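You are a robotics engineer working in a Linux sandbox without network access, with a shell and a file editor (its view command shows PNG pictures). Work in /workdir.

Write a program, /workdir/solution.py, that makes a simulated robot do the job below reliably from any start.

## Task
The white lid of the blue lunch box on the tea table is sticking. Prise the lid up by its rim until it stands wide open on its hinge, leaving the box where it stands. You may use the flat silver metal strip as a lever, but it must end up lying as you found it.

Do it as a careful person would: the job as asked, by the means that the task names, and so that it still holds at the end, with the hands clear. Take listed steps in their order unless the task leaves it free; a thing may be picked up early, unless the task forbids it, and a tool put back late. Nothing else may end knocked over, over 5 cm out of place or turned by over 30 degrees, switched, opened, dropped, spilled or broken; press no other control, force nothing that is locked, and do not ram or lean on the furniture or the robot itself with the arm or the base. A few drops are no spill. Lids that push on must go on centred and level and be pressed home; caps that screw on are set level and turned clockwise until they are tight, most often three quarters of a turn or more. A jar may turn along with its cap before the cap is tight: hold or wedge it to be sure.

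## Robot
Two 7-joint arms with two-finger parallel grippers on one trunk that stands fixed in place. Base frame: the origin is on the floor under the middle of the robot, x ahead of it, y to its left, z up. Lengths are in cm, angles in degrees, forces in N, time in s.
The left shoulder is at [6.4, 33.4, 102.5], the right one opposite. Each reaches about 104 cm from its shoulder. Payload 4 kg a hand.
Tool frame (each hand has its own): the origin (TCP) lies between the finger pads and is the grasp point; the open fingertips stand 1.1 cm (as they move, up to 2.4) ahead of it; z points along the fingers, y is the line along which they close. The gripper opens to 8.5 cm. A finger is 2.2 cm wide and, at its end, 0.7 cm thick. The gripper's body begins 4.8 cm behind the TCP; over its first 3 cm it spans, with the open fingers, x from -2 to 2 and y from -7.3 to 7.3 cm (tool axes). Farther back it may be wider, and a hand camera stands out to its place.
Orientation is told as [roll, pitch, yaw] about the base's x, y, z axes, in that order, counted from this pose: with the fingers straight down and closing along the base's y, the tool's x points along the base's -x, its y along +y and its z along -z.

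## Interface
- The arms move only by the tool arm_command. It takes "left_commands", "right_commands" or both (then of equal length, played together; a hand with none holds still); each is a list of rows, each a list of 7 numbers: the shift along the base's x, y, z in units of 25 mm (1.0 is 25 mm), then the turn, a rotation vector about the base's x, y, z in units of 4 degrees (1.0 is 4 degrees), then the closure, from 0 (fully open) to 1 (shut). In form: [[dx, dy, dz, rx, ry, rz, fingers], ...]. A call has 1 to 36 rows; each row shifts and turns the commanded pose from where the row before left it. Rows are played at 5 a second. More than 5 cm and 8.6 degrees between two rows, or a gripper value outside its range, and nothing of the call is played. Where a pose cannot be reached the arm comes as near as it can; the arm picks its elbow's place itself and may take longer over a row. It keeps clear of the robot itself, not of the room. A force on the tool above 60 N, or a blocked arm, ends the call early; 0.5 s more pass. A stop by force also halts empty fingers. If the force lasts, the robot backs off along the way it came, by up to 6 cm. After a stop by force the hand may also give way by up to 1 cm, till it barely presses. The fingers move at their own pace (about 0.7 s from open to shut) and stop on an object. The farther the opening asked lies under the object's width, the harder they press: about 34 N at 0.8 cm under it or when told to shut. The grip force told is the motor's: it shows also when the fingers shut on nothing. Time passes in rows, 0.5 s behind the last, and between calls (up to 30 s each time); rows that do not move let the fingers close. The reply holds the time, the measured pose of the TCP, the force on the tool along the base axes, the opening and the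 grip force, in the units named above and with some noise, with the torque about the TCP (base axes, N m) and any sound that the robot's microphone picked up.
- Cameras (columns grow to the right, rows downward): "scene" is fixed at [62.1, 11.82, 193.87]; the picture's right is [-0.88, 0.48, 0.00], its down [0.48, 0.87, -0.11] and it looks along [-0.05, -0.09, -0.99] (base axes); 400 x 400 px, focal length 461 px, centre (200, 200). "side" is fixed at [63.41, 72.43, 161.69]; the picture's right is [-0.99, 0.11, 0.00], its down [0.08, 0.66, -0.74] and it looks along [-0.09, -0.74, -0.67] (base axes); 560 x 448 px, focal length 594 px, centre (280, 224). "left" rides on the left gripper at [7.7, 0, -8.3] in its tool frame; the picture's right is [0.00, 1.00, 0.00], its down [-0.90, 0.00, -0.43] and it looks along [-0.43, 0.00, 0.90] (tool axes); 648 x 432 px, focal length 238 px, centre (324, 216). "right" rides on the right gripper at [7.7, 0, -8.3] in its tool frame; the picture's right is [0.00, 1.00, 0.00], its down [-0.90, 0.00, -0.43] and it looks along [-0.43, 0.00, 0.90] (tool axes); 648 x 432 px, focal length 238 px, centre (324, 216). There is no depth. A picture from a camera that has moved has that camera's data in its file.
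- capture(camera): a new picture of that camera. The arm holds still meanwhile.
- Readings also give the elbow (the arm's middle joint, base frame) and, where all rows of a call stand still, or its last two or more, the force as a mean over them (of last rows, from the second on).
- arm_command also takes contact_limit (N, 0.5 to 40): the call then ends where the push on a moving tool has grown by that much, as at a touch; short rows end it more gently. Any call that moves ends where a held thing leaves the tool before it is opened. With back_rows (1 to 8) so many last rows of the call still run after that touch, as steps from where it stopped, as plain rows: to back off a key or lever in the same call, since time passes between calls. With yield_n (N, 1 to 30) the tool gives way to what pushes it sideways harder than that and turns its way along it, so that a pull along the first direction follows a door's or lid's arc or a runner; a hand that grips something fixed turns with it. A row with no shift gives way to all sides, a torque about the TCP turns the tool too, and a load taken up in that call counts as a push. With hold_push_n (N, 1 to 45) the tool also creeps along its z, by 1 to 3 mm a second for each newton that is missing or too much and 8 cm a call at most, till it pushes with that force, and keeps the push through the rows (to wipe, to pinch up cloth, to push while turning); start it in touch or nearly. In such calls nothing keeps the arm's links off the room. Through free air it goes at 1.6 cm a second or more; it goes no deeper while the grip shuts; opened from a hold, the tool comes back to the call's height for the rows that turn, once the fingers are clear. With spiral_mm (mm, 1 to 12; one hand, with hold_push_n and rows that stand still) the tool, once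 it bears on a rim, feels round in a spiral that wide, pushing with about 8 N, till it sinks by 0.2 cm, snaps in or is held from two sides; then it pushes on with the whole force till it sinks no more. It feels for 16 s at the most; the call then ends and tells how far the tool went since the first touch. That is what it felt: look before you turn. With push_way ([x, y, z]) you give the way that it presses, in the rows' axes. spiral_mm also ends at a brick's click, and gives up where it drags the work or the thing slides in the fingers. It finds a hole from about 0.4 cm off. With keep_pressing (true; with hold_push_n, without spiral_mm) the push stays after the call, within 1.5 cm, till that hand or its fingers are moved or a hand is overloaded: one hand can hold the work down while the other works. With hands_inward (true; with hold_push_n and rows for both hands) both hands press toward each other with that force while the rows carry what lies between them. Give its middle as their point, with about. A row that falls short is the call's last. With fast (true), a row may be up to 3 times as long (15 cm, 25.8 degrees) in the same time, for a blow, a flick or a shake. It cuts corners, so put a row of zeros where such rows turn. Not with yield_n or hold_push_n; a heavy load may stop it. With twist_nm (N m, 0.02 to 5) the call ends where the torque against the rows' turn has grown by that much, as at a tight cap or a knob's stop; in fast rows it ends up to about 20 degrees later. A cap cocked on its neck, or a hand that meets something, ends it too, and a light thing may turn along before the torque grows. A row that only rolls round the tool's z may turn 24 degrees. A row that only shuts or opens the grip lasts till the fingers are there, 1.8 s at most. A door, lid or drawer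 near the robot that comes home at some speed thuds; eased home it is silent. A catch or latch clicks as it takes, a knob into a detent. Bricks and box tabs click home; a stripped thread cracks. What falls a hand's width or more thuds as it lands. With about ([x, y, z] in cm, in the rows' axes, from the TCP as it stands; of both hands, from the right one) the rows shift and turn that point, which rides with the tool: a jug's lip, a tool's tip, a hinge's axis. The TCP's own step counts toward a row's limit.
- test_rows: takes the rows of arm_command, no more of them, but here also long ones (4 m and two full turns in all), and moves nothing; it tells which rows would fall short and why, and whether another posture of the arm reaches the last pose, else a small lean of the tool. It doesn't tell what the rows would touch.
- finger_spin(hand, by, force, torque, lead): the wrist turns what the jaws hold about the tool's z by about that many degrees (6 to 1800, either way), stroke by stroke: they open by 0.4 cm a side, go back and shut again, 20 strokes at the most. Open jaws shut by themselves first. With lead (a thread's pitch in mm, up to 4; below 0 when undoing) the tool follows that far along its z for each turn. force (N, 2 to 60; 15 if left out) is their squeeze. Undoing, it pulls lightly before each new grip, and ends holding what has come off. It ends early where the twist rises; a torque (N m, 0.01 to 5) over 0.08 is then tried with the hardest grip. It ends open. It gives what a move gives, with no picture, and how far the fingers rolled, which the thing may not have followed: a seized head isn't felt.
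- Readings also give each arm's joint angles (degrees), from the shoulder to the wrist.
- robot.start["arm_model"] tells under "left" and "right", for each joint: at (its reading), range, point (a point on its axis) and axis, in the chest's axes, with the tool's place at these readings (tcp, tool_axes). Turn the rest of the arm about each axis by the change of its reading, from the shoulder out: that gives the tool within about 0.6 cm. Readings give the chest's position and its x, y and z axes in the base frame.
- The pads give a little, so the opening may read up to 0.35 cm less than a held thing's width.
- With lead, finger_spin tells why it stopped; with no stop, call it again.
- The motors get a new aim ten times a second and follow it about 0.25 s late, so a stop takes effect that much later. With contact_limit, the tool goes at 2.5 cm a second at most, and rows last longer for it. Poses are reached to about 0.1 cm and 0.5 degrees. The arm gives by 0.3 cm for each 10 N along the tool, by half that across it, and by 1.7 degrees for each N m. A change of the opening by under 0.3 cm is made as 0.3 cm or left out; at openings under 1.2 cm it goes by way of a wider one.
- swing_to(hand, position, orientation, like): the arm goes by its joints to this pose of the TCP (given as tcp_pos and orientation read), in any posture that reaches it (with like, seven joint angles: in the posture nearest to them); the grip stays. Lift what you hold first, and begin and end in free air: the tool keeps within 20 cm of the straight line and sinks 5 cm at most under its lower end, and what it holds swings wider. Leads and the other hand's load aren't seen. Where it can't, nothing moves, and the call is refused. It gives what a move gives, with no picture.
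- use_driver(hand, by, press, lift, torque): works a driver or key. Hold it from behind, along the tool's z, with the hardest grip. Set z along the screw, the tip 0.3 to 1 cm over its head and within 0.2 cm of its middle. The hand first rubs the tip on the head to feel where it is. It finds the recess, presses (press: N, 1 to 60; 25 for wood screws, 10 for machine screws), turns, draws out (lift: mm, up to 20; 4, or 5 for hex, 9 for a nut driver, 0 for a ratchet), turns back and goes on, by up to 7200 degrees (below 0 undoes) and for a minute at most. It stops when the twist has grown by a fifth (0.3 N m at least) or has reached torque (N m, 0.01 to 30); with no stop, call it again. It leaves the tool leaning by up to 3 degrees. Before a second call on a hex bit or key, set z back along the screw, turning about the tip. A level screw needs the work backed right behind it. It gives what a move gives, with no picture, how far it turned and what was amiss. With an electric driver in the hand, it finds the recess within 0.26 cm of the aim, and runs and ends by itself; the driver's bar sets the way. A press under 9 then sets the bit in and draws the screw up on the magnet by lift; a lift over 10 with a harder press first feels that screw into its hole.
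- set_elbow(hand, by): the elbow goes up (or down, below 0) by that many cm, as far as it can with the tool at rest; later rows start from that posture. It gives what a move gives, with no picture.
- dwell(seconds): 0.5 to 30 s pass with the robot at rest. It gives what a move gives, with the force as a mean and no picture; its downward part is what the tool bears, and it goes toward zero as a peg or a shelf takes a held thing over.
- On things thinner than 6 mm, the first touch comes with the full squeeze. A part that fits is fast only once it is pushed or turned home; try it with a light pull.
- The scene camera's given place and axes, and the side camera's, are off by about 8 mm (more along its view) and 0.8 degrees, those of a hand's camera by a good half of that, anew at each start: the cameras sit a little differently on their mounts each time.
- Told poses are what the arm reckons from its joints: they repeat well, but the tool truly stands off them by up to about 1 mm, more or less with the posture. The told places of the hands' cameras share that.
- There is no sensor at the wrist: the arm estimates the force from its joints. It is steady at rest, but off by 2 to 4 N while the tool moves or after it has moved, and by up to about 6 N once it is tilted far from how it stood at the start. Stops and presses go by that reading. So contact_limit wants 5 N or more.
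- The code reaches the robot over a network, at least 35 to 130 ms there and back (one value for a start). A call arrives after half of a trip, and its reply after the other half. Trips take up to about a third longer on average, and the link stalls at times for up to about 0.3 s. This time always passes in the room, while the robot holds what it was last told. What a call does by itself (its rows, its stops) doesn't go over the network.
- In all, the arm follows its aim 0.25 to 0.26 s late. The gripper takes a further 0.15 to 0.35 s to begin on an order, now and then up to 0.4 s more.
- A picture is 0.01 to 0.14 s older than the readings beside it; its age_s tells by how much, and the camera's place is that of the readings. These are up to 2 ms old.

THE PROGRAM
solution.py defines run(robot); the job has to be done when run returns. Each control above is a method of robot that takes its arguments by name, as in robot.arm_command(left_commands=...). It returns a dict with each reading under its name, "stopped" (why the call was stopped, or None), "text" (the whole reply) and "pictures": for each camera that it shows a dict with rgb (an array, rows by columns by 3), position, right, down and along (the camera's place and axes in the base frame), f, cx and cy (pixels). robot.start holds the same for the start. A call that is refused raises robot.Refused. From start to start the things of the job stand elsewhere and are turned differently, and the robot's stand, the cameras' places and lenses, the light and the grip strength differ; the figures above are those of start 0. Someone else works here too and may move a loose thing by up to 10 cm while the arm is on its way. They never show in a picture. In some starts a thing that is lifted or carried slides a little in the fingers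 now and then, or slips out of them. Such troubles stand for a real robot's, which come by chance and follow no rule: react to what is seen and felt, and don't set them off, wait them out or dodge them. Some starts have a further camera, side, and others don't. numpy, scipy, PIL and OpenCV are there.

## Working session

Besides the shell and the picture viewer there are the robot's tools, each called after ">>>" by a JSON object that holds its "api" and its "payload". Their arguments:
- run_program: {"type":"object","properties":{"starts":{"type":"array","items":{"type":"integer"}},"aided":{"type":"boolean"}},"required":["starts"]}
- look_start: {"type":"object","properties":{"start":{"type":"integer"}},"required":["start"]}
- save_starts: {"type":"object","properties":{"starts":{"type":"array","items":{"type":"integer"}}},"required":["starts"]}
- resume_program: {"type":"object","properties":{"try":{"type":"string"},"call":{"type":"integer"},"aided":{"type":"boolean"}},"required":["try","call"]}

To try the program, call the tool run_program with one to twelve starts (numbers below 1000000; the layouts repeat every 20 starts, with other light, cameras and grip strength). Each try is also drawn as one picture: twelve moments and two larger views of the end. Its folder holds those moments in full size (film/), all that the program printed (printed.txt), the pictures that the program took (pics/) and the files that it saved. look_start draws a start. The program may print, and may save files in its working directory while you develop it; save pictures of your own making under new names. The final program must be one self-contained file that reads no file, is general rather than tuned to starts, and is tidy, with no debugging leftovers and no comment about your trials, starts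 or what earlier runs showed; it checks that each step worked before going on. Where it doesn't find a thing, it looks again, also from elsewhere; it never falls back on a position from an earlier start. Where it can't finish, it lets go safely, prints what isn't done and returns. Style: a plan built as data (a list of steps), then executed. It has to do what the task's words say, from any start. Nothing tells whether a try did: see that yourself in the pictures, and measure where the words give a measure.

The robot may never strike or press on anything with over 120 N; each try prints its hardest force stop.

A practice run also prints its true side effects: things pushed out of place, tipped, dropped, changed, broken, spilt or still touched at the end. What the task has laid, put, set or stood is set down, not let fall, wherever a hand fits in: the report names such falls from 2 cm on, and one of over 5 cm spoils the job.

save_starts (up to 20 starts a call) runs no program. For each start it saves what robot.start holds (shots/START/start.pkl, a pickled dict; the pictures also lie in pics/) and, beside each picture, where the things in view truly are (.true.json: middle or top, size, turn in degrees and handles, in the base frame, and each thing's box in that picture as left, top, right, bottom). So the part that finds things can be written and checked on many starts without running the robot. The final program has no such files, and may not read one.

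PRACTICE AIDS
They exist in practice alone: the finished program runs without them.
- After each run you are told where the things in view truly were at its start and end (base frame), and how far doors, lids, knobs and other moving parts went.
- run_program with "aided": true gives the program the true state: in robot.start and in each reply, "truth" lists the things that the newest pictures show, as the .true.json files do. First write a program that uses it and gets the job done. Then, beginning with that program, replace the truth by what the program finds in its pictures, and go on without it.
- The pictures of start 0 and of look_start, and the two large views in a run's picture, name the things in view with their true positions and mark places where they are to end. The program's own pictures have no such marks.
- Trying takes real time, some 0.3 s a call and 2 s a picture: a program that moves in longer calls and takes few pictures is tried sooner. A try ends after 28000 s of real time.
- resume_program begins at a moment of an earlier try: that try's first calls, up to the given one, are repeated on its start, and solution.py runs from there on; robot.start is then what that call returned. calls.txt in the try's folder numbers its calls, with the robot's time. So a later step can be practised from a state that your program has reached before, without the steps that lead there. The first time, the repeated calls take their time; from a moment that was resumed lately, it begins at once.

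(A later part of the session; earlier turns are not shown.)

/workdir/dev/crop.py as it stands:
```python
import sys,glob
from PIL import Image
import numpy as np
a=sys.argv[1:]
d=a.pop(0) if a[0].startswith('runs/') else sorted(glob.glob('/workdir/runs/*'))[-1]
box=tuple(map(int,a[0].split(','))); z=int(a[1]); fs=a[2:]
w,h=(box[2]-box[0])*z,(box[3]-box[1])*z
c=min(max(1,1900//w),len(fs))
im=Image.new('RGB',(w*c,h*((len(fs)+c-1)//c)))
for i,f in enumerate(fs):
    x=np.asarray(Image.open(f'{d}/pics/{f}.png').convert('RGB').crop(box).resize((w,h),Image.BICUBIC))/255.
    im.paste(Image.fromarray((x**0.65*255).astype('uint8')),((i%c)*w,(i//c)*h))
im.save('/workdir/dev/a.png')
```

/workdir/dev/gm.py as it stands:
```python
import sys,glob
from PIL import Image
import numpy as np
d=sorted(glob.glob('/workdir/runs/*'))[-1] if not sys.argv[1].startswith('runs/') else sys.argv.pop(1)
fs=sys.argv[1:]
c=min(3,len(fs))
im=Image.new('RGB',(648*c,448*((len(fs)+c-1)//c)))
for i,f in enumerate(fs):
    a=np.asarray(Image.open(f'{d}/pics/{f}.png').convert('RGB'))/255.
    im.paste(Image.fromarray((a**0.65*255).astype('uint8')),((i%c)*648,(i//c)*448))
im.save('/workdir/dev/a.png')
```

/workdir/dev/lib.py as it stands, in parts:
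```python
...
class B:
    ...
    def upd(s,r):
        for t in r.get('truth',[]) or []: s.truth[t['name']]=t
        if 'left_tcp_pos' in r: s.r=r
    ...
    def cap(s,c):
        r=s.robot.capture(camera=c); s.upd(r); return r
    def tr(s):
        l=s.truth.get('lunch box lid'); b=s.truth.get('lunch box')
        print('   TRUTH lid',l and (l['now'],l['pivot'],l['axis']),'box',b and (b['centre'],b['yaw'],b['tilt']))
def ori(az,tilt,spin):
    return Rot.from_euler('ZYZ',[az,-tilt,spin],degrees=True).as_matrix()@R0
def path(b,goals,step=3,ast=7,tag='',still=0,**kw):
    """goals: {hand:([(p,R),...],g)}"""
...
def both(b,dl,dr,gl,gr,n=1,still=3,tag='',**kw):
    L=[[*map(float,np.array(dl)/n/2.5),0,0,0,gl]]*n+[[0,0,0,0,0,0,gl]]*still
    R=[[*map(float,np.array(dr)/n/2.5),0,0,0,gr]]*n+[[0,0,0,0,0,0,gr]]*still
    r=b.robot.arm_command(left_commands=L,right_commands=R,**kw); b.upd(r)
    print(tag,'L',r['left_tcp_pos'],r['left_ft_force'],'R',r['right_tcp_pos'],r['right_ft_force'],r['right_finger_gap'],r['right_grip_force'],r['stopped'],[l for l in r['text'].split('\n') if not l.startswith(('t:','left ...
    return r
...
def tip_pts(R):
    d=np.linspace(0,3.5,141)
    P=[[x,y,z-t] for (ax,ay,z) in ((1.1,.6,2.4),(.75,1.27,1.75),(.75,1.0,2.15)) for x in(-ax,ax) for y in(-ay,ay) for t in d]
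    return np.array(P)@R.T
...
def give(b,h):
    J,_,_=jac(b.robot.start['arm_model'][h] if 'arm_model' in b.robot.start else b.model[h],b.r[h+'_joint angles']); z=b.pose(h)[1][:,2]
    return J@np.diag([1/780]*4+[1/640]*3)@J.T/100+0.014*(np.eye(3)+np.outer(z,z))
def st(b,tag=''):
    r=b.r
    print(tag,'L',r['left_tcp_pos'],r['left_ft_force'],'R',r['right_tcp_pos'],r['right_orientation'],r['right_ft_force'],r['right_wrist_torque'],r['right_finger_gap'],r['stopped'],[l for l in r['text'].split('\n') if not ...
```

```bash
cd /workdir; d=$(ls -d runs/* | tail -1); cut -c1-200 $d/printed.txt; python3 dev/crop.py 174,130,474,330 2 $(ls $d/pics/*_right.png | xargs -n1 basename | sed 's/.png//' | tail -n +2)
```

```text
wall pt [ 1.99081803  1.75799945 -0.52543457] h 3.124843743165035 tab contact [-1.78420252 -2.4988091   1.87515626]
 t 9.6 left [82.0, 1.11, 102.35] [0.0, 36.9, 149.9] F [1.3, 0.5, -1.8] gap 0.0 J [21.7, 50.8, 3.4, 42.7, -11.1, 50.4, 14.0] None []
 t 9.6 right [60.76, -1.72, 99.64] [60.8, -6.1, -22.6] F [1.6, 1.7, 0.4] gap 0.0 J [-29.4, 52.0, -65.8, 104.4, -22.1, 5.8, 176.5] None []
 t 11.5 left [82.17, 1.19, 94.23] [0.0, 37.1, 149.9] F [0.8, 0.4, 0.0] gap 0.0 J [21.0, 53.5, 1.7, 52.3, -11.7, 38.1, 16.5] None []
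 t 11.5 right [62.74, -1.66, 91.43] [60.8, -6.1, -22.7] F [1.0, 2.6, -0.7] gap 0.0 J [-27.3, 64.4, -63.9, 103.6, -11.8, -0.5, 176.5] None []
 t 14.0 left [81.34, 1.18, 94.44] [0.0, 37.1, 149.9] F [2.2, 1.0, -0.4] gap 0.0 J [21.3, 52.1, 1.6, 54.8, -11.6, 36.9, 16.4] None []
 t 14.0 right [65.69, -1.67, 91.35] [60.8, -6.1, -22.3] F [1.8, 1.6, -0.3] gap 0.0 J [-25.7, 65.3, -62.4, 97.2, -10.7, 4.6, 175.9] None []
   TRUTH lid (-0.0, [80.4, 1.0, 92.8], [0.0, 1.0, 0.0]) box ([74.0, 1.0, 90.4], -90.0, 0)
 t 15.6 left [81.29, 1.2, 94.22] [0.0, 37.1, 150.4] F [0.6, 0.8, -1.4] gap 0.0 J [21.6, 52.1, 2.0, 55.2, -11.6, 36.5, 15.8] None []
 t 15.6 right [65.73, -1.67, 91.86] [60.8, -6.1, -22.8] F [1.6, 1.4, -1.8] gap 0.0 J [-25.9, 65.0, -63.1, 97.4, -1.2, 4.3, 165.9] None []
   TRUTH lid (0.0, [80.4, 1.0, 92.8], [0.0, 1.0, 0.0]) box ([74.0, 1.0, 90.5], -90.0, 1)
sq L [81.11, 1.2, 94.21] [14.5, 2.7, 3.7] R [65.89, -1.78, 91.9] [-12.6, 1.0, -1.6] 0.0 32.7 None []
   TRUTH lid (0.0, [80.4, 1.0, 92.8], [0.0, 1.0, 0.0]) box ([74.0, 1.0, 90.5], -90.0, 1)
sq L [81.0, 1.16, 94.2] [27.1, 4.2, 12.4] R [65.91, -1.96, 91.77] [-22.3, 1.2, -0.5] 0.0 32.9 None []
   TRUTH lid (0.1, [80.4, 1.0, 92.8], [-0.01, 1.0, 0.0]) box ([74.0, 0.9, 90.4], -90.0, 0)
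0 L [80.95, 1.13, 94.2] [26.6, 4.2, 12.6] R [65.84, -1.98, 91.78] [58.3, -5.2, -20.8] [-20.1, 1.8, 0.1] [0.07, 0.61, 0.77] 0.0 None []
   TRUTH lid (0.1, [80.3, 1.0, 92.8], [0.0, 1.0, 0.0]) box ([73.9, 0.9, 90.4], -90.0, 0)
1 L [80.95, 1.12, 94.2] [26.5, 4.3, 12.5] R [65.8, -1.98, 91.78] [56.5, -6.0, -22.2] [-20.8, 2.7, 0.6] [0.02, 0.52, 0.79] 0.0 None []
   TRUTH lid (0.1, [80.3, 1.0, 92.8], [0.0, 1.0, 0.0]) box ([73.9, 0.9, 90.4], -90.0, 0)
2 L [80.95, 1.12, 94.2] [26.6, 4.2, 12.6] R [65.75, -1.98, 91.76] [54.6, -6.7, -23.7] [-20.9, 2.3, -0.7] [0.14, 0.58, 0.67] 0.0 None []
   TRUTH lid (0.0, [80.3, 1.0, 92.8], [0.0, 1.0, 0.0]) box ([73.9, 0.9, 90.4], -90.0, 0)
3 L [80.94, 1.12, 94.21] [26.8, 4.0, 12.5] R [65.72, -1.98, 91.75] [52.6, -7.8, -25.1] [-23.1, 1.6, -0.6] [0.2, 0.46, 0.55] 0.0 None []
   TRUTH lid (0.0, [80.3, 1.0, 92.8], [0.0, 1.0, 0.0]) box ([73.9, 0.9, 90.4], -90.0, 0)
4 L [80.94, 1.12, 94.21] [26.6, 4.0, 12.6] R [65.69, -1.99, 91.73] [50.6, -8.7, -26.1] [-22.7, 2.5, 0.5] [0.06, 0.6, 0.53] 0.0 None []
   TRUTH lid (0.0, [80.3, 0.9, 92.8], [0.0, 1.0, 0.0]) box ([73.9, 0.9, 90.4], -90.0, 0)
5 L [80.94, 1.12, 94.21] [26.7, 4.0, 12.6] R [65.66, -2.01, 91.72] [48.8, -9.5, -27.7] [-22.4, 1.0, -1.0] [0.32, 0.43, 0.68] 0.0 None []
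   TRUTH lid (0.0, [80.3, 0.9, 92.8], [0.0, 1.0, 0.0]) box ([73.9, 0.9, 90.4], -90.0, 0)
```

View /workdir/dev/a.png

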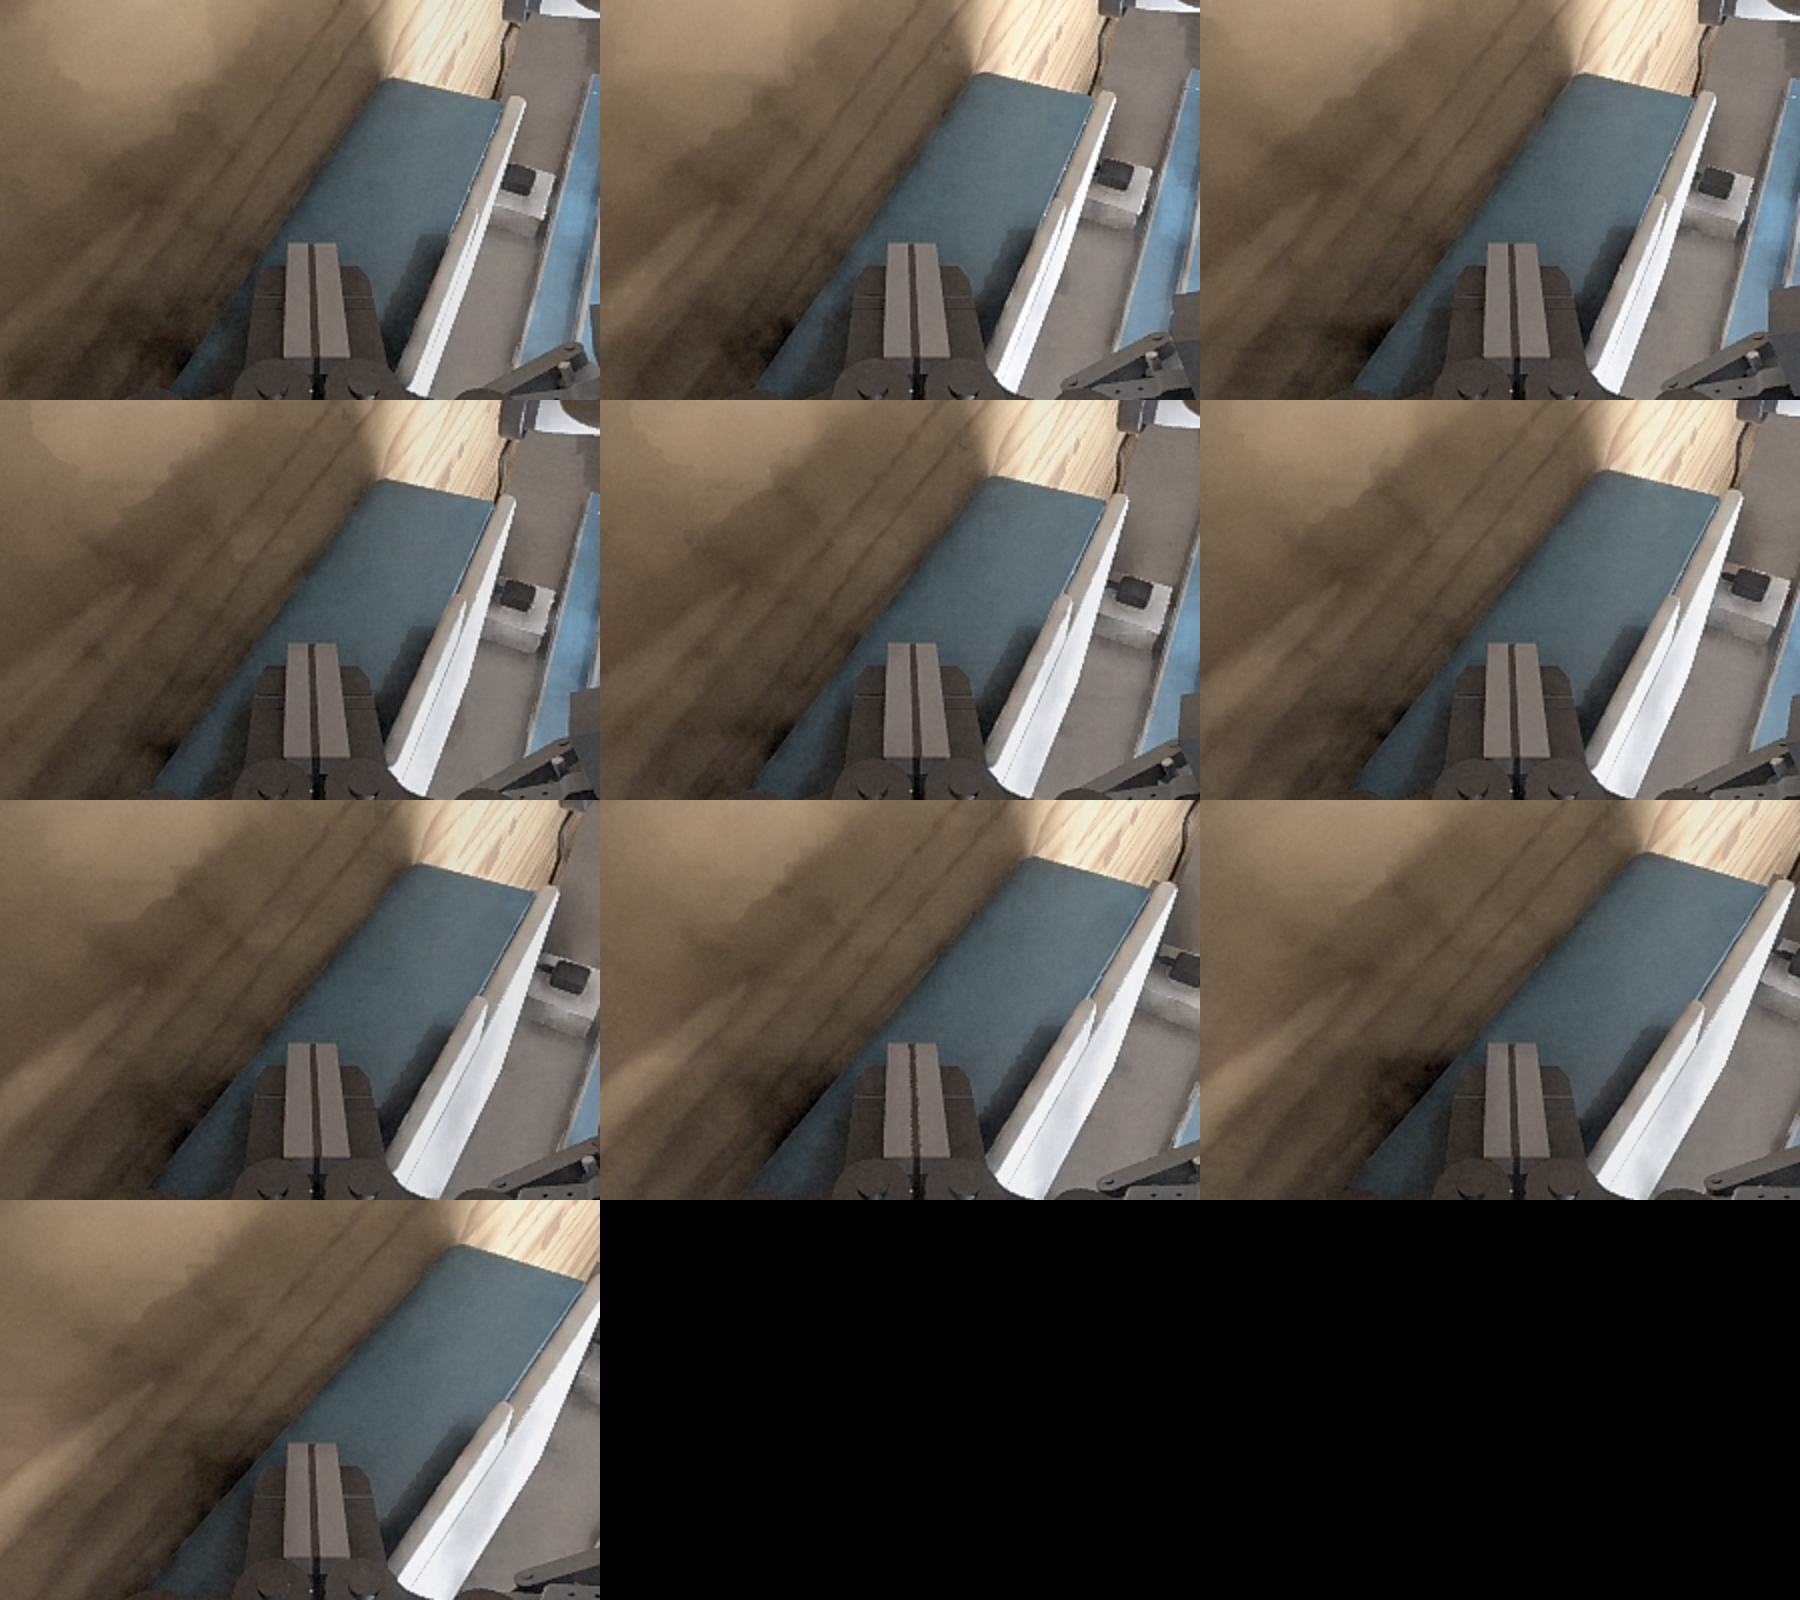

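```bash
cd /workdir; cat > dev/e16.py <<'EOF'
def fing(R,side):
    return np.array([[x,side*(4.26+y),z-1.3-t] for (ax,y0,y1,z) in ((1.1,0,.6,2.4),(.75,.6,1.27,1.75)) for x in (-ax,ax) for y in np.linspace(y0,y1,4) for t in np.linspace(0,3.5,141)])@R.T
def run(robot):
    b=B(robot)
    lid=b.truth['lunch box lid']; pv=np.array(lid['pivot']); O=np.array([pv[0]-12.6,pv[1],88.])
    RL=ori(-55,35,0); RR=ori(19,58,180)
    A,T=fing(RR,1),fing(RR,-1)
    if A[:,1].mean()>T[:,1].mean(): A,T=T,A
    w=A[A[:,1].argmax()]
    p=np.array([-0.45-T[:,0].max(),-9.5-w[1],0]); S=T+p; U=S[(S[:,0]>-1.8)&(abs(S[:,1])<2.5)]; c=U[U[:,2].argmax()]
    p[2]=5-0.2-c[2]; print('wall',w+p,'tab',c+[0,0,p[2]])
    PR=O+p
    P=tip_pts(RL); k=P[P[:,1].argmin()]
    PL=O+[w[0]+p[0],9.5,3.6]-k
    path(b,{'left':([([42,24,116],ori(0,15,0)),(PL+[0,2,10],RL)],1),'right':([([42,-20,116],ori(0,15,-90)),([48,-16,112],ori(10,40,-179)),(PR+[-5,-1,10],RR)][1:] ,0)} if 0 else {'left':([([42,24,116],ori(0,15,0)),([50,24,112],ori(-30,25,0)),(PL+[0,2,10],RL)],1),'right':([([42,-20,116],ori(0,15,-90)),([48,-16,112],ori(10,40,-179)),(PR+[-5,-0.6,10],RR)],0)})
    path(b,{'left':([(PL+[0,1,0],RL)],1),'right':([(PR+[-5,-0.6,0.3],RR)],0)})
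    path(b,{'left':([(PL+[0,0.6,0],RL)],1),'right':([(PR+[0,-0.5,0],RR)],0)},step=1,still=2)
    path(b,{'left':([(PL,RL)],1),'right':([(PR,RR)],0)},step=0.3,still=3)
    b.cap('right');b.cap('left');b.cap('side');b.tr(); st(b)
    CL,CR=give(b,'left'),give(b,'right'); print(CL,CR)
    for N in (10,8,8):
        r=both(b,CL@np.array([0,-1,-0.45])*N,CR@np.array([0,1,0.0])*N,1,0,n=3,tag='sq')
        b.cap('right');b.tr()
        if r['stopped']: return
    ab=w+[0,-1,0]
    for i in range(6):
        r=robot.arm_command(right_commands=[[0,0,0,1/4,0,0,0]]*2+[[0,0,0,0,0,0,0]]*2,about=[float(v) for v in ab]); b.upd(r); st(b,i)
        b.cap('right');b.tr()
        if b.truth['lunch box lid']['now']>1 or r['stopped']: break
    b.cap('left');b.cap('side')
EOF
cat dev/lib.py dev/e16.py > solution.py
```

```text
(no output)
```

>>> {"api": "run_program", "payload": {"starts": [12], "aided": true}}

```text
start 12: the program ran to its end; ended at 33 s after 27 calls; force stops 0; side effects: lunch box is still touched; lunch box lid is still touched; picture: runs/020_start12/film.png
truly, at the start (base frame, cm): lunch box lid middle [73.8, 1.0, 93.2], turned to -0.0 degrees (shut 0.0, open 120.0); short track offcut middle [99.0, 32.4, 88.6], turned -55.0 degrees; microwave door middle [67.6, -41.4, 102.1], turned to 0.0 degrees (shut 0.0, open 100.0)
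truly, at the end (base frame, cm): lunch box lid middle [74.0, 1.8, 93.2], turned to -0.0 degrees (shut 0.0, open 120.0); short track offcut middle [99.0, 32.4, 88.6], turned -55.0 degrees; lunch box middle [74.2, 1.8, 90.5], turned -92.0 degrees; kettle switch middle [66.1, 41.3, 91.8], turned to 0.0 degrees (shut 0.0, open 14.0); kettle middle [75.8, 43.7, 99.4], turned -90.0 degrees; kettle base middle [75.8, 46.8, 89.1], turned -90.0 degrees; vacuum flask middle [100.7, -14.3, 100.6], turned 0.0 degrees; kettle lid middle [75.9, 46.5, 109.5], turned to -0.0 degrees (shut 0.0, open 82.0); microwave door middle [67.6, -41.4, 102.1], turned to 0.0 degrees (shut 0.0, open 100.0); flask cup middle [100.7, -14.3, 111.2], turned 0.0 degrees; microwave cord middle [101.8, -23.7, 89.3]; kettle base cord middle [96.5, 46.8, 88.6]; mug middle [86.8, -35.0, 119.7], turned 0.0 degrees
truly, parts that move: lunch box lid turns from 0 (shut) to 120 (open) degrees: -0 at the start, -0 to -0 on the way, -0 at the end; microwave door turns from 0 (shut) to 100 (open) degrees: 0 at the start, 0 to 0 on the way, 0 at the end; kettle switch turns from 0 (shut) to 14 (open) degrees: 0 at the start, 0 to 0 on the way, 0 at the end; kettle lid turns from 0 (shut) to 82 (open) degrees: -0 at the start, -0 to -0 on the way, -0 at the end; microwave turntable turns from 0 (shut) to 90 (open) degrees: 0 at the start, 0 to 0 on the way, 0 at the end
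t the shoulder); short by 0.3 cm and 1.0 degrees)']
   TRUTH lid (-0.0, [80.7, 1.1, 92.8], [0.0, 1.0, 0.0]) box ([74.3, 1.1, 90.4], -90.0, 0)
 L [68.87, 13.85, 95.46] [1.4, 0.2, -1.5] R [66.59, -5.1, 92.38] [0.3, 58.0, -160.6] [-0.6, 1.4, 0.0] [-0.21, 0.06, -0.07] 8.52 None []
[[ 0.04405578  0.02248505  0.00454299]
 [ 0.02248505  0.08543599 -0.0042935 ]
 [ 0.00454299 -0.0042935   0.08505972]] [[ 0.06900242 -0.03279945  0.02446269]
 [-0.03279945  0.10470652  0.01094951]
 [ 0.02446269  0.01094951  0.0985244 ]]
sq L [68.57, 12.99, 95.15] [1.7, 0.1, -2.0] R [66.26, -4.07, 92.54] [-0.7, 0.8, -0.7] 8.52 0.1 None []
   TRUTH lid (-0.0, [80.7, 1.5, 92.8], [0.03, 1.0, 0.0]) box ([74.3, 1.7, 90.4], -92.0, 0)
sq L [68.5, 12.83, 95.15] [3.1, 5.1, 2.9] R [66.19, -3.94, 92.52] [-0.6, -6.4, -1.1] 8.52 0.2 None []
   TRUTH lid (-0.0, [80.7, 1.6, 92.9], [0.03, 1.0, 0.0]) box ([74.3, 1.7, 90.4], -92.0, 0)
sq L [68.48, 12.79, 95.14] [1.5, 14.3, 5.5] R [66.16, -3.87, 92.53] [-0.2, -15.4, -1.8] 8.56 0.9 None []
   TRUTH lid (-0.0, [80.6, 1.5, 92.9], [0.03, 1.0, 0.0]) box ([74.2, 1.7, 90.4], -92.0, 0)
0 L [68.51, 12.79, 95.15] [2.2, 14.2, 5.7] R [66.11, -3.85, 92.56] [-1.3, 58.4, -163.8] [-0.4, -12.4, -1.3] [-0.76, -0.03, -0.57] 8.56 None []
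   TRUTH lid (-0.0, [80.6, 1.5, 92.8], [0.04, 1.0, 0.0]) box ([74.2, 1.7, 90.4], -92.0, 0)
1 L [68.54, 12.81, 95.18] [4.5, 13.2, 6.7] R [66.1, -3.78, 92.79] [-7.2, 59.2, -168.9] [-0.8, -13.6, -1.0] [-0.09, 0.09, -0.55] 8.56 None []
   TRUTH lid (-0.0, [80.6, 1.5, 92.9], [0.04, 1.0, 0.0]) box ([74.2, 1.8, 90.4], -92.0, 0)
2 L [68.53, 12.82, 95.18] [4.2, 13.5, 6.8] R [66.12, -3.76, 92.97] [-11.1, 59.6, -172.4] [-0.8, -13.2, -1.5] [-0.19, -0.03, -0.68] 8.56 None []
   TRUTH lid (-0.0, [80.6, 1.5, 92.9], [0.04, 1.0, 0.0]) box ([74.2, 1.8, 90.4], -92.0, 0)
3 L [68.52, 12.83, 95.18] [2.7, 14.2, 6.8] R [66.13, -3.75, 93.09] [-14.7, 59.9, -175.2] [-0.6, -12.8, -3.5] [-0.09, -0.15, -0.5] 8.56 None []
   TRUTH lid (-0.0, [80.6, 1.5, 92.9], [0.04, 1.0, 0.0]) box ([74.2, 1.8, 90.4], -92.0, 0)
4 L [68.52, 12.82, 95.18] [2.7, 14.2, 6.7] R [66.14, -3.77, 93.23] [-19.1, 59.9, -179.3] [-2.3, -13.7, -2.7] [-0.11, -0.06, -0.53] 8.56 None []
   TRUTH lid (-0.0, [80.6, 1.5, 92.9], [0.04, 1.0, 0.0]) box ([74.2, 1.8, 90.4], -92.0, 0)
5 L [68.52, 12.85, 95.18] [2.5, 14.5, 6.8] R [66.12, -3.78, 93.39] [-22.3, 59.8, 178.2] [0.7, -15.0, -1.8] [-0.24, 0.2, -0.37] 8.56 None []
   TRUTH lid (-0.0, [80.6, 1.6, 92.9], [0.04, 1.0, -0.01]) box ([74.2, 1.8, 90.5], -92.0, 0)
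```

```bash
cd /workdir; d=$(ls -d runs/* | tail -1); cut -c1-200 $d/printed.txt | head -24; python3 dev/gm.py $(ls $d/pics/*.png | xargs -n1 basename | sed 's/.png//' | grep -v 000_ | (head -3; ) ) $(ls $d/pics/*.png | xargs -n1 basename | sed 's/.png//' | tail -3)
```

```text
wall [ 2.32384068 -9.5         3.91238523] tab [-1.79309076 -1.90664497  4.8       ]
 t 12.4 left [67.53, 15.47, 103.68] [-0.1, -34.2, -51.9] F [1.1, 0.4, -1.5] gap 0.0 J [-19.0, 84.3, -133.5, 76.7, 98.2, 99.5, 175.5] None ['left hand out of reach, approached as far as the arm can: ro
 t 12.4 right [62.3, -5.61, 101.64] [-0.6, 57.9, -161.3] F [0.6, 1.1, 0.1] gap 8.52 J [7.0, 25.6, -31.4, 115.4, 129.0, 27.1, -130.0] None ['left hand out of reach, approached as far as the arm can: ro
 t 13.4 left [67.93, 15.25, 100.84] [-0.7, -34.6, -51.7] F [1.0, -0.2, -1.2] gap 0.0 J [-24.2, 81.9, -121.4, 78.7, 90.1, 87.7, 175.1] None ['left hand out of reach, approached as far as the arm can: r
 t 13.4 right [62.32, -5.64, 96.71] [0.4, 58.0, -161.0] F [-0.3, 0.4, -1.0] gap 8.52 J [6.5, 33.0, -34.0, 118.4, 137.7, 36.8, -136.9] None ['left hand out of reach, approached as far as the arm can: r
 t 14.4 left [68.14, 15.09, 99.73] [-0.7, -34.6, -51.6] F [2.0, 0.3, -0.2] gap 0.0 J [-24.1, 83.1, -121.2, 79.3, 91.2, 87.4, 175.0] None ['left hand out of reach, approached as far as the arm can: row
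 t 14.4 right [63.37, -5.56, 95.61] [0.3, 58.0, -161.0] F [1.0, 1.2, -0.2] gap 8.52 J [6.3, 35.4, -33.8, 117.2, 139.3, 37.4, -137.2] None ['left hand out of reach, approached as far as the arm can: ro
 t 18.9 left [68.87, 13.85, 95.46] [-0.7, -34.6, -52.4] F [1.4, 0.2, -1.5] gap 0.0 J [-23.0, 87.6, -119.8, 80.8, 94.9, 85.3, 175.4] None ['left hand out of reach, approached as far as the arm can: row
 t 18.9 right [66.59, -5.1, 92.38] [0.3, 58.0, -160.6] F [-0.6, 1.4, 0.0] gap 8.52 J [5.5, 42.3, -33.5, 112.8, 144.0, 38.6, -137.3] None ['left hand out of reach, approached as far as the arm can: row
   TRUTH lid (-0.0, [80.7, 1.1, 92.8], [0.0, 1.0, 0.0]) box ([74.3, 1.1, 90.4], -90.0, 0)
 L [68.87, 13.85, 95.46] [1.4, 0.2, -1.5] R [66.59, -5.1, 92.38] [0.3, 58.0, -160.6] [-0.6, 1.4, 0.0] [-0.21, 0.06, -0.07] 8.52 None []
[[ 0.04405578  0.02248505  0.00454299]
 [ 0.02248505  0.08543599 -0.0042935 ]
 [ 0.00454299 -0.0042935   0.08505972]] [[ 0.06900242 -0.03279945  0.02446269]
 [-0.03279945  0.10470652  0.01094951]
 [ 0.02446269  0.01094951  0.0985244 ]]
sq L [68.57, 12.99, 95.15] [1.7, 0.1, -2.0] R [66.26, -4.07, 92.54] [-0.7, 0.8, -0.7] 8.52 0.1 None []
   TRUTH lid (-0.0, [80.7, 1.5, 92.8], [0.03, 1.0, 0.0]) box ([74.3, 1.7, 90.4], -92.0, 0)
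sq L [68.5, 12.83, 95.15] [3.1, 5.1, 2.9] R [66.19, -3.94, 92.52] [-0.6, -6.4, -1.1] 8.52 0.2 None []
   TRUTH lid (-0.0, [80.7, 1.6, 92.9], [0.03, 1.0, 0.0]) box ([74.3, 1.7, 90.4], -92.0, 0)
sq L [68.48, 12.79, 95.14] [1.5, 14.3, 5.5] R [66.16, -3.87, 92.53] [-0.2, -15.4, -1.8] 8.56 0.9 None []
   TRUTH lid (-0.0, [80.6, 1.5, 92.9], [0.03, 1.0, 0.0]) box ([74.2, 1.7, 90.4], -92.0, 0)
0 L [68.51, 12.79, 95.15] [2.2, 14.2, 5.7] R [66.11, -3.85, 92.56] [-1.3, 58.4, -163.8] [-0.4, -12.4, -1.3] [-0.76, -0.03, -0.57] 8.56 None []
   TRUTH lid (-0.0, [80.6, 1.5, 92.8], [0.04, 1.0, 0.0]) box ([74.2, 1.7, 90.4], -92.0, 0)
```

View /workdir/dev/a.png

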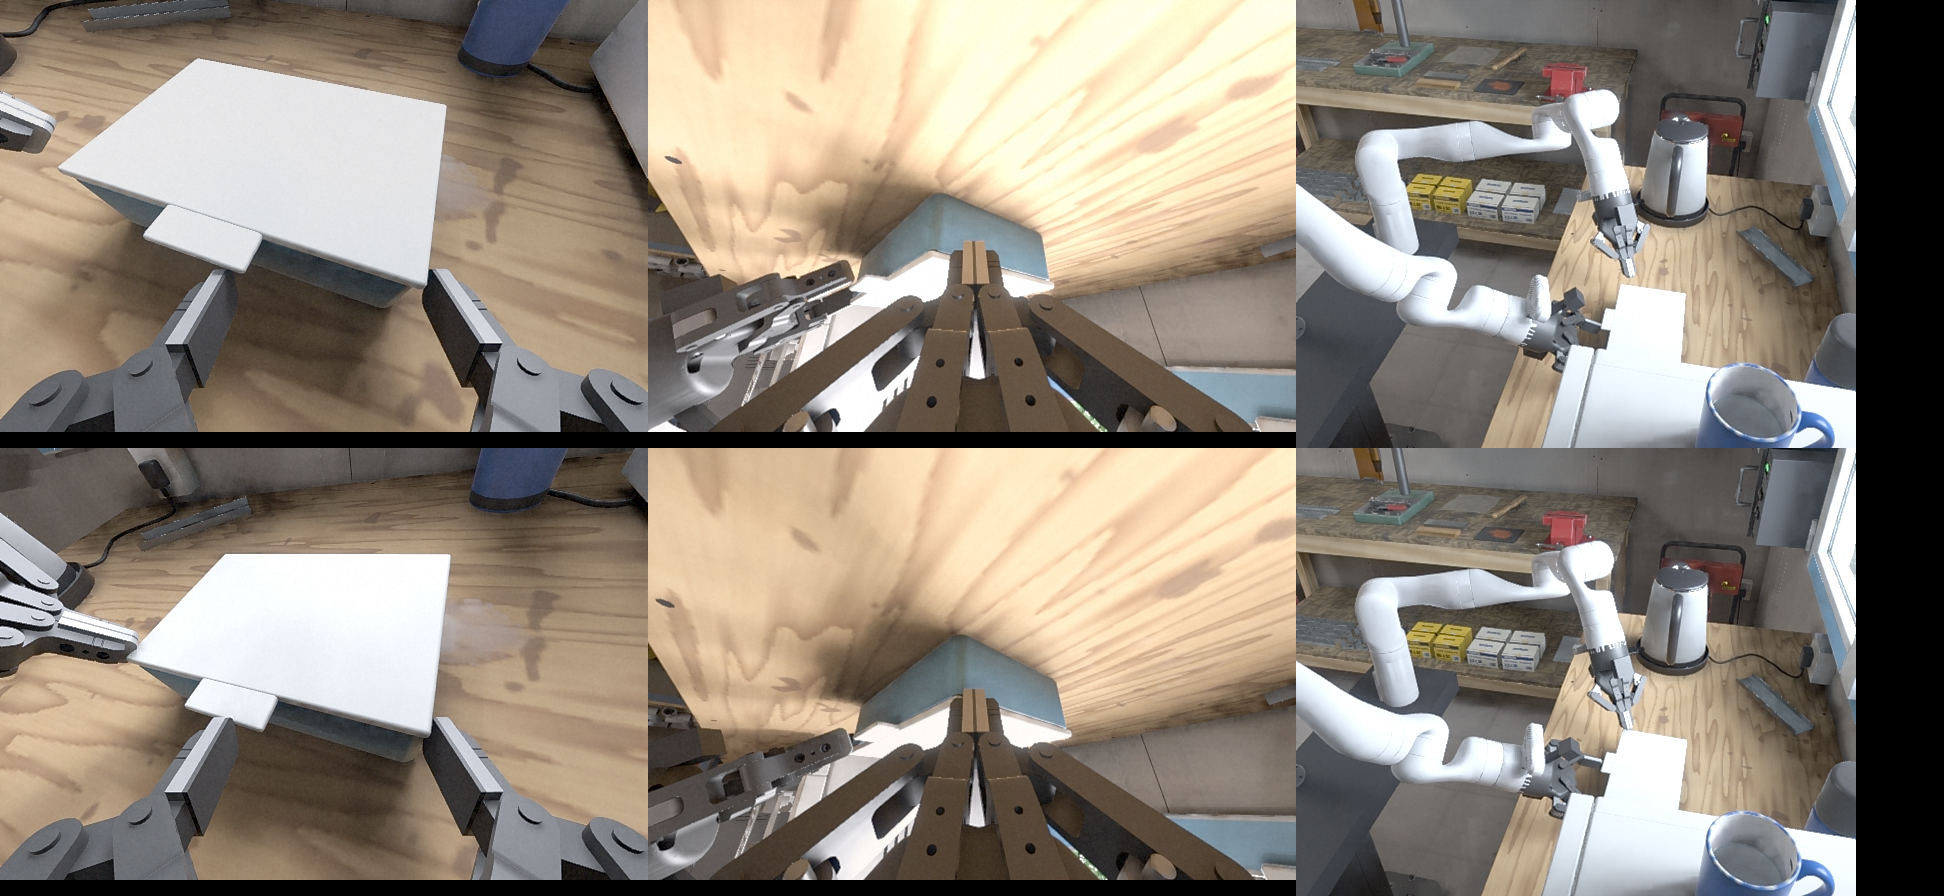

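```bash
cd /workdir; python3 - <<'EOF'
s=open('dev/e16.py').read()
s=s.replace("RL=ori(-55,35,0)","RL=ori(-55,35,180)")
i=s.index("    path(b,{'left':([([42,24,116],ori(0,15,0)),(PL+[0,2,10]"); j=s.index("\n",i)
s=s[:i]+"    path(b,{'left':([([42,24,116],ori(0,15,90)),([50,24,112],ori(-30,30,179)),(PL+[0,2,10],RL)],1),'right':([([42,-20,116],ori(0,15,-90)),([48,-16,112],ori(10,40,-179)),(PR+[-5,-0.6,10],RR)],0)})"+s[j:]
open('dev/e16.py','w').write(s)
EOF
cat dev/lib.py dev/e16.py > solution.py
```

```text
(no output)
```

>>> {"api": "run_program", "payload": {"starts": [12], "aided": true}}

```text
start 12: the program ran to its end; ended at 23 s after 21 calls; force stops 0; side effects: lunch box is still touched; lunch box lid is still touched; picture: runs/021_start12/film.png
truly, at the start (base frame, cm): lunch box lid middle [73.8, 1.0, 93.2], turned to -0.0 degrees (shut 0.0, open 120.0); short track offcut middle [99.0, 32.4, 88.6], turned -55.0 degrees; microwave door middle [67.6, -41.4, 102.1], turned to 0.0 degrees (shut 0.0, open 100.0)
truly, at the end (base frame, cm): lunch box lid middle [73.6, 1.0, 93.6], turned to 2.8 degrees (shut 0.0, open 120.0); short track offcut middle [99.0, 32.4, 88.6], turned -55.0 degrees; lunch box middle [73.8, 0.9, 90.5], turned -91.0 degrees; kettle switch middle [66.1, 41.3, 91.8], turned to 0.0 degrees (shut 0.0, open 14.0); kettle middle [75.8, 43.7, 99.4], turned -90.0 degrees; kettle base middle [75.8, 46.8, 89.1], turned -90.0 degrees; vacuum flask middle [100.7, -14.3, 100.6], turned 0.0 degrees; microwave door middle [67.6, -41.4, 102.1], turned to 0.0 degrees (shut 0.0, open 100.0); kettle lid middle [75.9, 46.5, 109.5], turned to -0.0 degrees (shut 0.0, open 82.0); microwave cord middle [101.8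, -23.7, 89.3]; flask cup middle [100.7, -14.3, 111.2], turned 0.0 degrees; kettle base cord middle [96.5, 46.8, 88.6]; mug middle [86.8, -35.0, 119.7], turned 0.0 degrees
truly, parts that move: lunch box lid turns from 0 (shut) to 120 (open) degrees: -0 at the start, -0 to 2.8 on the way, 2.8 at the end; microwave door turns from 0 (shut) to 100 (open) degrees: 0 at the start, 0 to 0 on the way, 0 at the end; kettle switch turns from 0 (shut) to 14 (open) degrees: 0 at the start, 0 to 0 on the way, 0 at the end; kettle lid turns from 0 (shut) to 82 (open) degrees: -0 at the start, -0 to -0 on the way, -0 at the end; microwave turntable turns from 0 (shut) to 90 (open) degrees: 0 at the start, 0 to 0 on the way, 0 at the end
, -2.2] gap 0.0 J [5.5, 39.5, 1.1, 82.7, -42.6, 42.2, 79.0] None []
 t 9.4 right [62.3, -5.61, 91.79] [-0.8, 58.2, -161.3] F [-0.4, 1.1, 1.0] gap 8.52 J [5.8, 40.9, -34.9, 120.7, 146.5, 44.7, -142.8] None []
 t 11.5 left [69.31, 13.35, 92.87] [0.0, 35.0, 125.1] F [1.0, 0.9, -2.0] gap 0.0 J [6.1, 39.4, 1.3, 82.8, -42.6, 41.7, 78.1] None []
 t 11.5 right [67.29, -5.53, 91.61] [0.4, 57.8, -160.8] F [-0.3, 1.9, 0.2] gap 8.52 J [5.1, 43.5, -33.0, 112.1, 145.0, 38.6, -137.5] None []
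 t 13.3 left [69.3, 12.73, 92.98] [0.0, 35.0, 125.1] F [1.2, 1.1, -1.6] gap 0.0 J [6.8, 39.4, 1.4, 82.6, -42.4, 41.5, 77.4] None []
 t 13.3 right [67.33, -4.94, 91.54] [0.2, 58.3, -160.9] F [0.1, 0.1, -0.6] gap 8.52 J [5.7, 44.1, -33.3, 111.9, 145.1, 39.6, -137.7] None []
   TRUTH lid (-0.0, [80.4, 1.0, 92.8], [0.0, 1.0, 0.0]) box ([74.0, 1.0, 90.4], -90.0, 0)
 L [69.3, 12.73, 92.98] [1.2, 1.1, -1.6] R [67.33, -4.94, 91.54] [0.2, 58.3, -160.9] [0.1, 0.1, -0.6] [-0.03, 0.09, 0.07] 8.52 None []
[[ 0.06044879  0.02786584  0.02527126]
 [ 0.02786584  0.11388824 -0.00611693]
 [ 0.02527126 -0.00611693  0.10014736]] [[ 0.0694848  -0.03316307  0.02518013]
 [-0.03316307  0.10579332  0.01109588]
 [ 0.02518013  0.01109588  0.09957231]]
sq L [69.26, 12.43, 92.84] [3.1, 10.4, 3.4] R [67.27, -4.8, 91.52] [0.3, -8.4, -1.4] 8.52 0.8 None []
   TRUTH lid (-0.0, [80.3, 1.0, 92.9], [0.0, 1.0, 0.0]) box ([73.9, 1.0, 90.4], -90.0, 0)
sq L [69.22, 12.38, 92.83] [1.9, 19.0, 7.2] R [67.21, -4.75, 91.56] [0.0, -16.4, -0.5] 8.56 0.8 None []
   TRUTH lid (-0.0, [80.3, 0.9, 92.9], [0.01, 1.0, 0.0]) box ([73.9, 1.0, 90.4], -90.0, 0)
sq L [69.18, 12.32, 92.84] [2.1, 27.2, 10.4] R [67.16, -4.71, 91.55] [-1.1, -24.2, -0.6] 8.56 1.1 None []
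   TRUTH lid (-0.0, [80.2, 0.8, 92.9], [0.01, 1.0, 0.0]) box ([73.8, 0.9, 90.4], -91.0, 0)
0 L [69.18, 12.31, 92.83] [2.0, 27.2, 10.3] R [67.11, -4.71, 91.59] [-1.5, 58.7, -165.4] [-0.7, -24.8, -1.6] [-0.37, -0.05, -0.66] 8.56 None []
   TRUTH lid (0.1, [80.2, 0.8, 92.9], [0.02, 1.0, 0.0]) box ([73.8, 0.9, 90.4], -91.0, 0)
1 L [69.18, 12.32, 92.83] [2.1, 27.2, 10.1] R [67.11, -4.7, 91.71] [-4.4, 59.1, -168.1] [-0.4, -26.5, -4.3] [-0.4, -0.29, -0.58] 8.56 None []
   TRUTH lid (1.0, [80.2, 0.8, 92.9], [0.02, 1.0, 0.0]) box ([73.8, 0.9, 90.4], -91.0, 0)
2 L [69.16, 12.35, 92.7] [0.8, 28.2, 7.5] R [67.14, -4.66, 92.09] [-10.3, 59.5, -172.9] [-0.2, -24.1, -1.2] [-0.16, -0.1, -0.91] 8.56 None []
   TRUTH lid (2.8, [80.2, 0.9, 93.0], [0.01, 1.0, -0.02]) box ([73.8, 0.9, 90.5], -91.0, 1)
```

```bash
cd /workdir; d=$(ls -d runs/* | tail -1); cut -c1-200 $d/printed.txt | head -14; python3 dev/gm.py $(ls $d/pics/*.png | xargs -n1 basename | sed 's/.png//' | grep -v 000_ | (head -3; ) ) $(ls $d/pics/*.png | xargs -n1 basename | sed 's/.png//' | tail -3)
```

```text
wall [ 2.32384068 -9.5         3.91238523] tab [-1.79309076 -1.90664497  4.8       ]
 t 7.9 left [69.31, 14.61, 103.14] [-0.1, 35.1, 125.2] F [2.5, 0.9, -2.5] gap 0.0 J [7.6, 33.2, 6.3, 73.9, -37.7, 55.5, 68.8] None []
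 t 7.9 right [62.27, -5.53, 101.63] [0.3, 57.9, -160.9] F [-1.7, 1.1, -0.9] gap 8.52 J [8.0, 25.6, -30.9, 115.3, 127.8, 27.8, -129.1] None []
 t 9.4 left [69.24, 13.71, 92.85] [0.1, 35.0, 124.7] F [1.3, -0.2, -2.2] gap 0.0 J [5.5, 39.5, 1.1, 82.7, -42.6, 42.2, 79.0] None []
 t 9.4 right [62.3, -5.61, 91.79] [-0.8, 58.2, -161.3] F [-0.4, 1.1, 1.0] gap 8.52 J [5.8, 40.9, -34.9, 120.7, 146.5, 44.7, -142.8] None []
 t 11.5 left [69.31, 13.35, 92.87] [0.0, 35.0, 125.1] F [1.0, 0.9, -2.0] gap 0.0 J [6.1, 39.4, 1.3, 82.8, -42.6, 41.7, 78.1] None []
 t 11.5 right [67.29, -5.53, 91.61] [0.4, 57.8, -160.8] F [-0.3, 1.9, 0.2] gap 8.52 J [5.1, 43.5, -33.0, 112.1, 145.0, 38.6, -137.5] None []
 t 13.3 left [69.3, 12.73, 92.98] [0.0, 35.0, 125.1] F [1.2, 1.1, -1.6] gap 0.0 J [6.8, 39.4, 1.4, 82.6, -42.4, 41.5, 77.4] None []
 t 13.3 right [67.33, -4.94, 91.54] [0.2, 58.3, -160.9] F [0.1, 0.1, -0.6] gap 8.52 J [5.7, 44.1, -33.3, 111.9, 145.1, 39.6, -137.7] None []
   TRUTH lid (-0.0, [80.4, 1.0, 92.8], [0.0, 1.0, 0.0]) box ([74.0, 1.0, 90.4], -90.0, 0)
 L [69.3, 12.73, 92.98] [1.2, 1.1, -1.6] R [67.33, -4.94, 91.54] [0.2, 58.3, -160.9] [0.1, 0.1, -0.6] [-0.03, 0.09, 0.07] 8.52 None []
[[ 0.06044879  0.02786584  0.02527126]
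 [ 0.02786584  0.11388824 -0.00611693]
 [ 0.02527126 -0.00611693  0.10014736]] [[ 0.0694848  -0.03316307  0.02518013]
```

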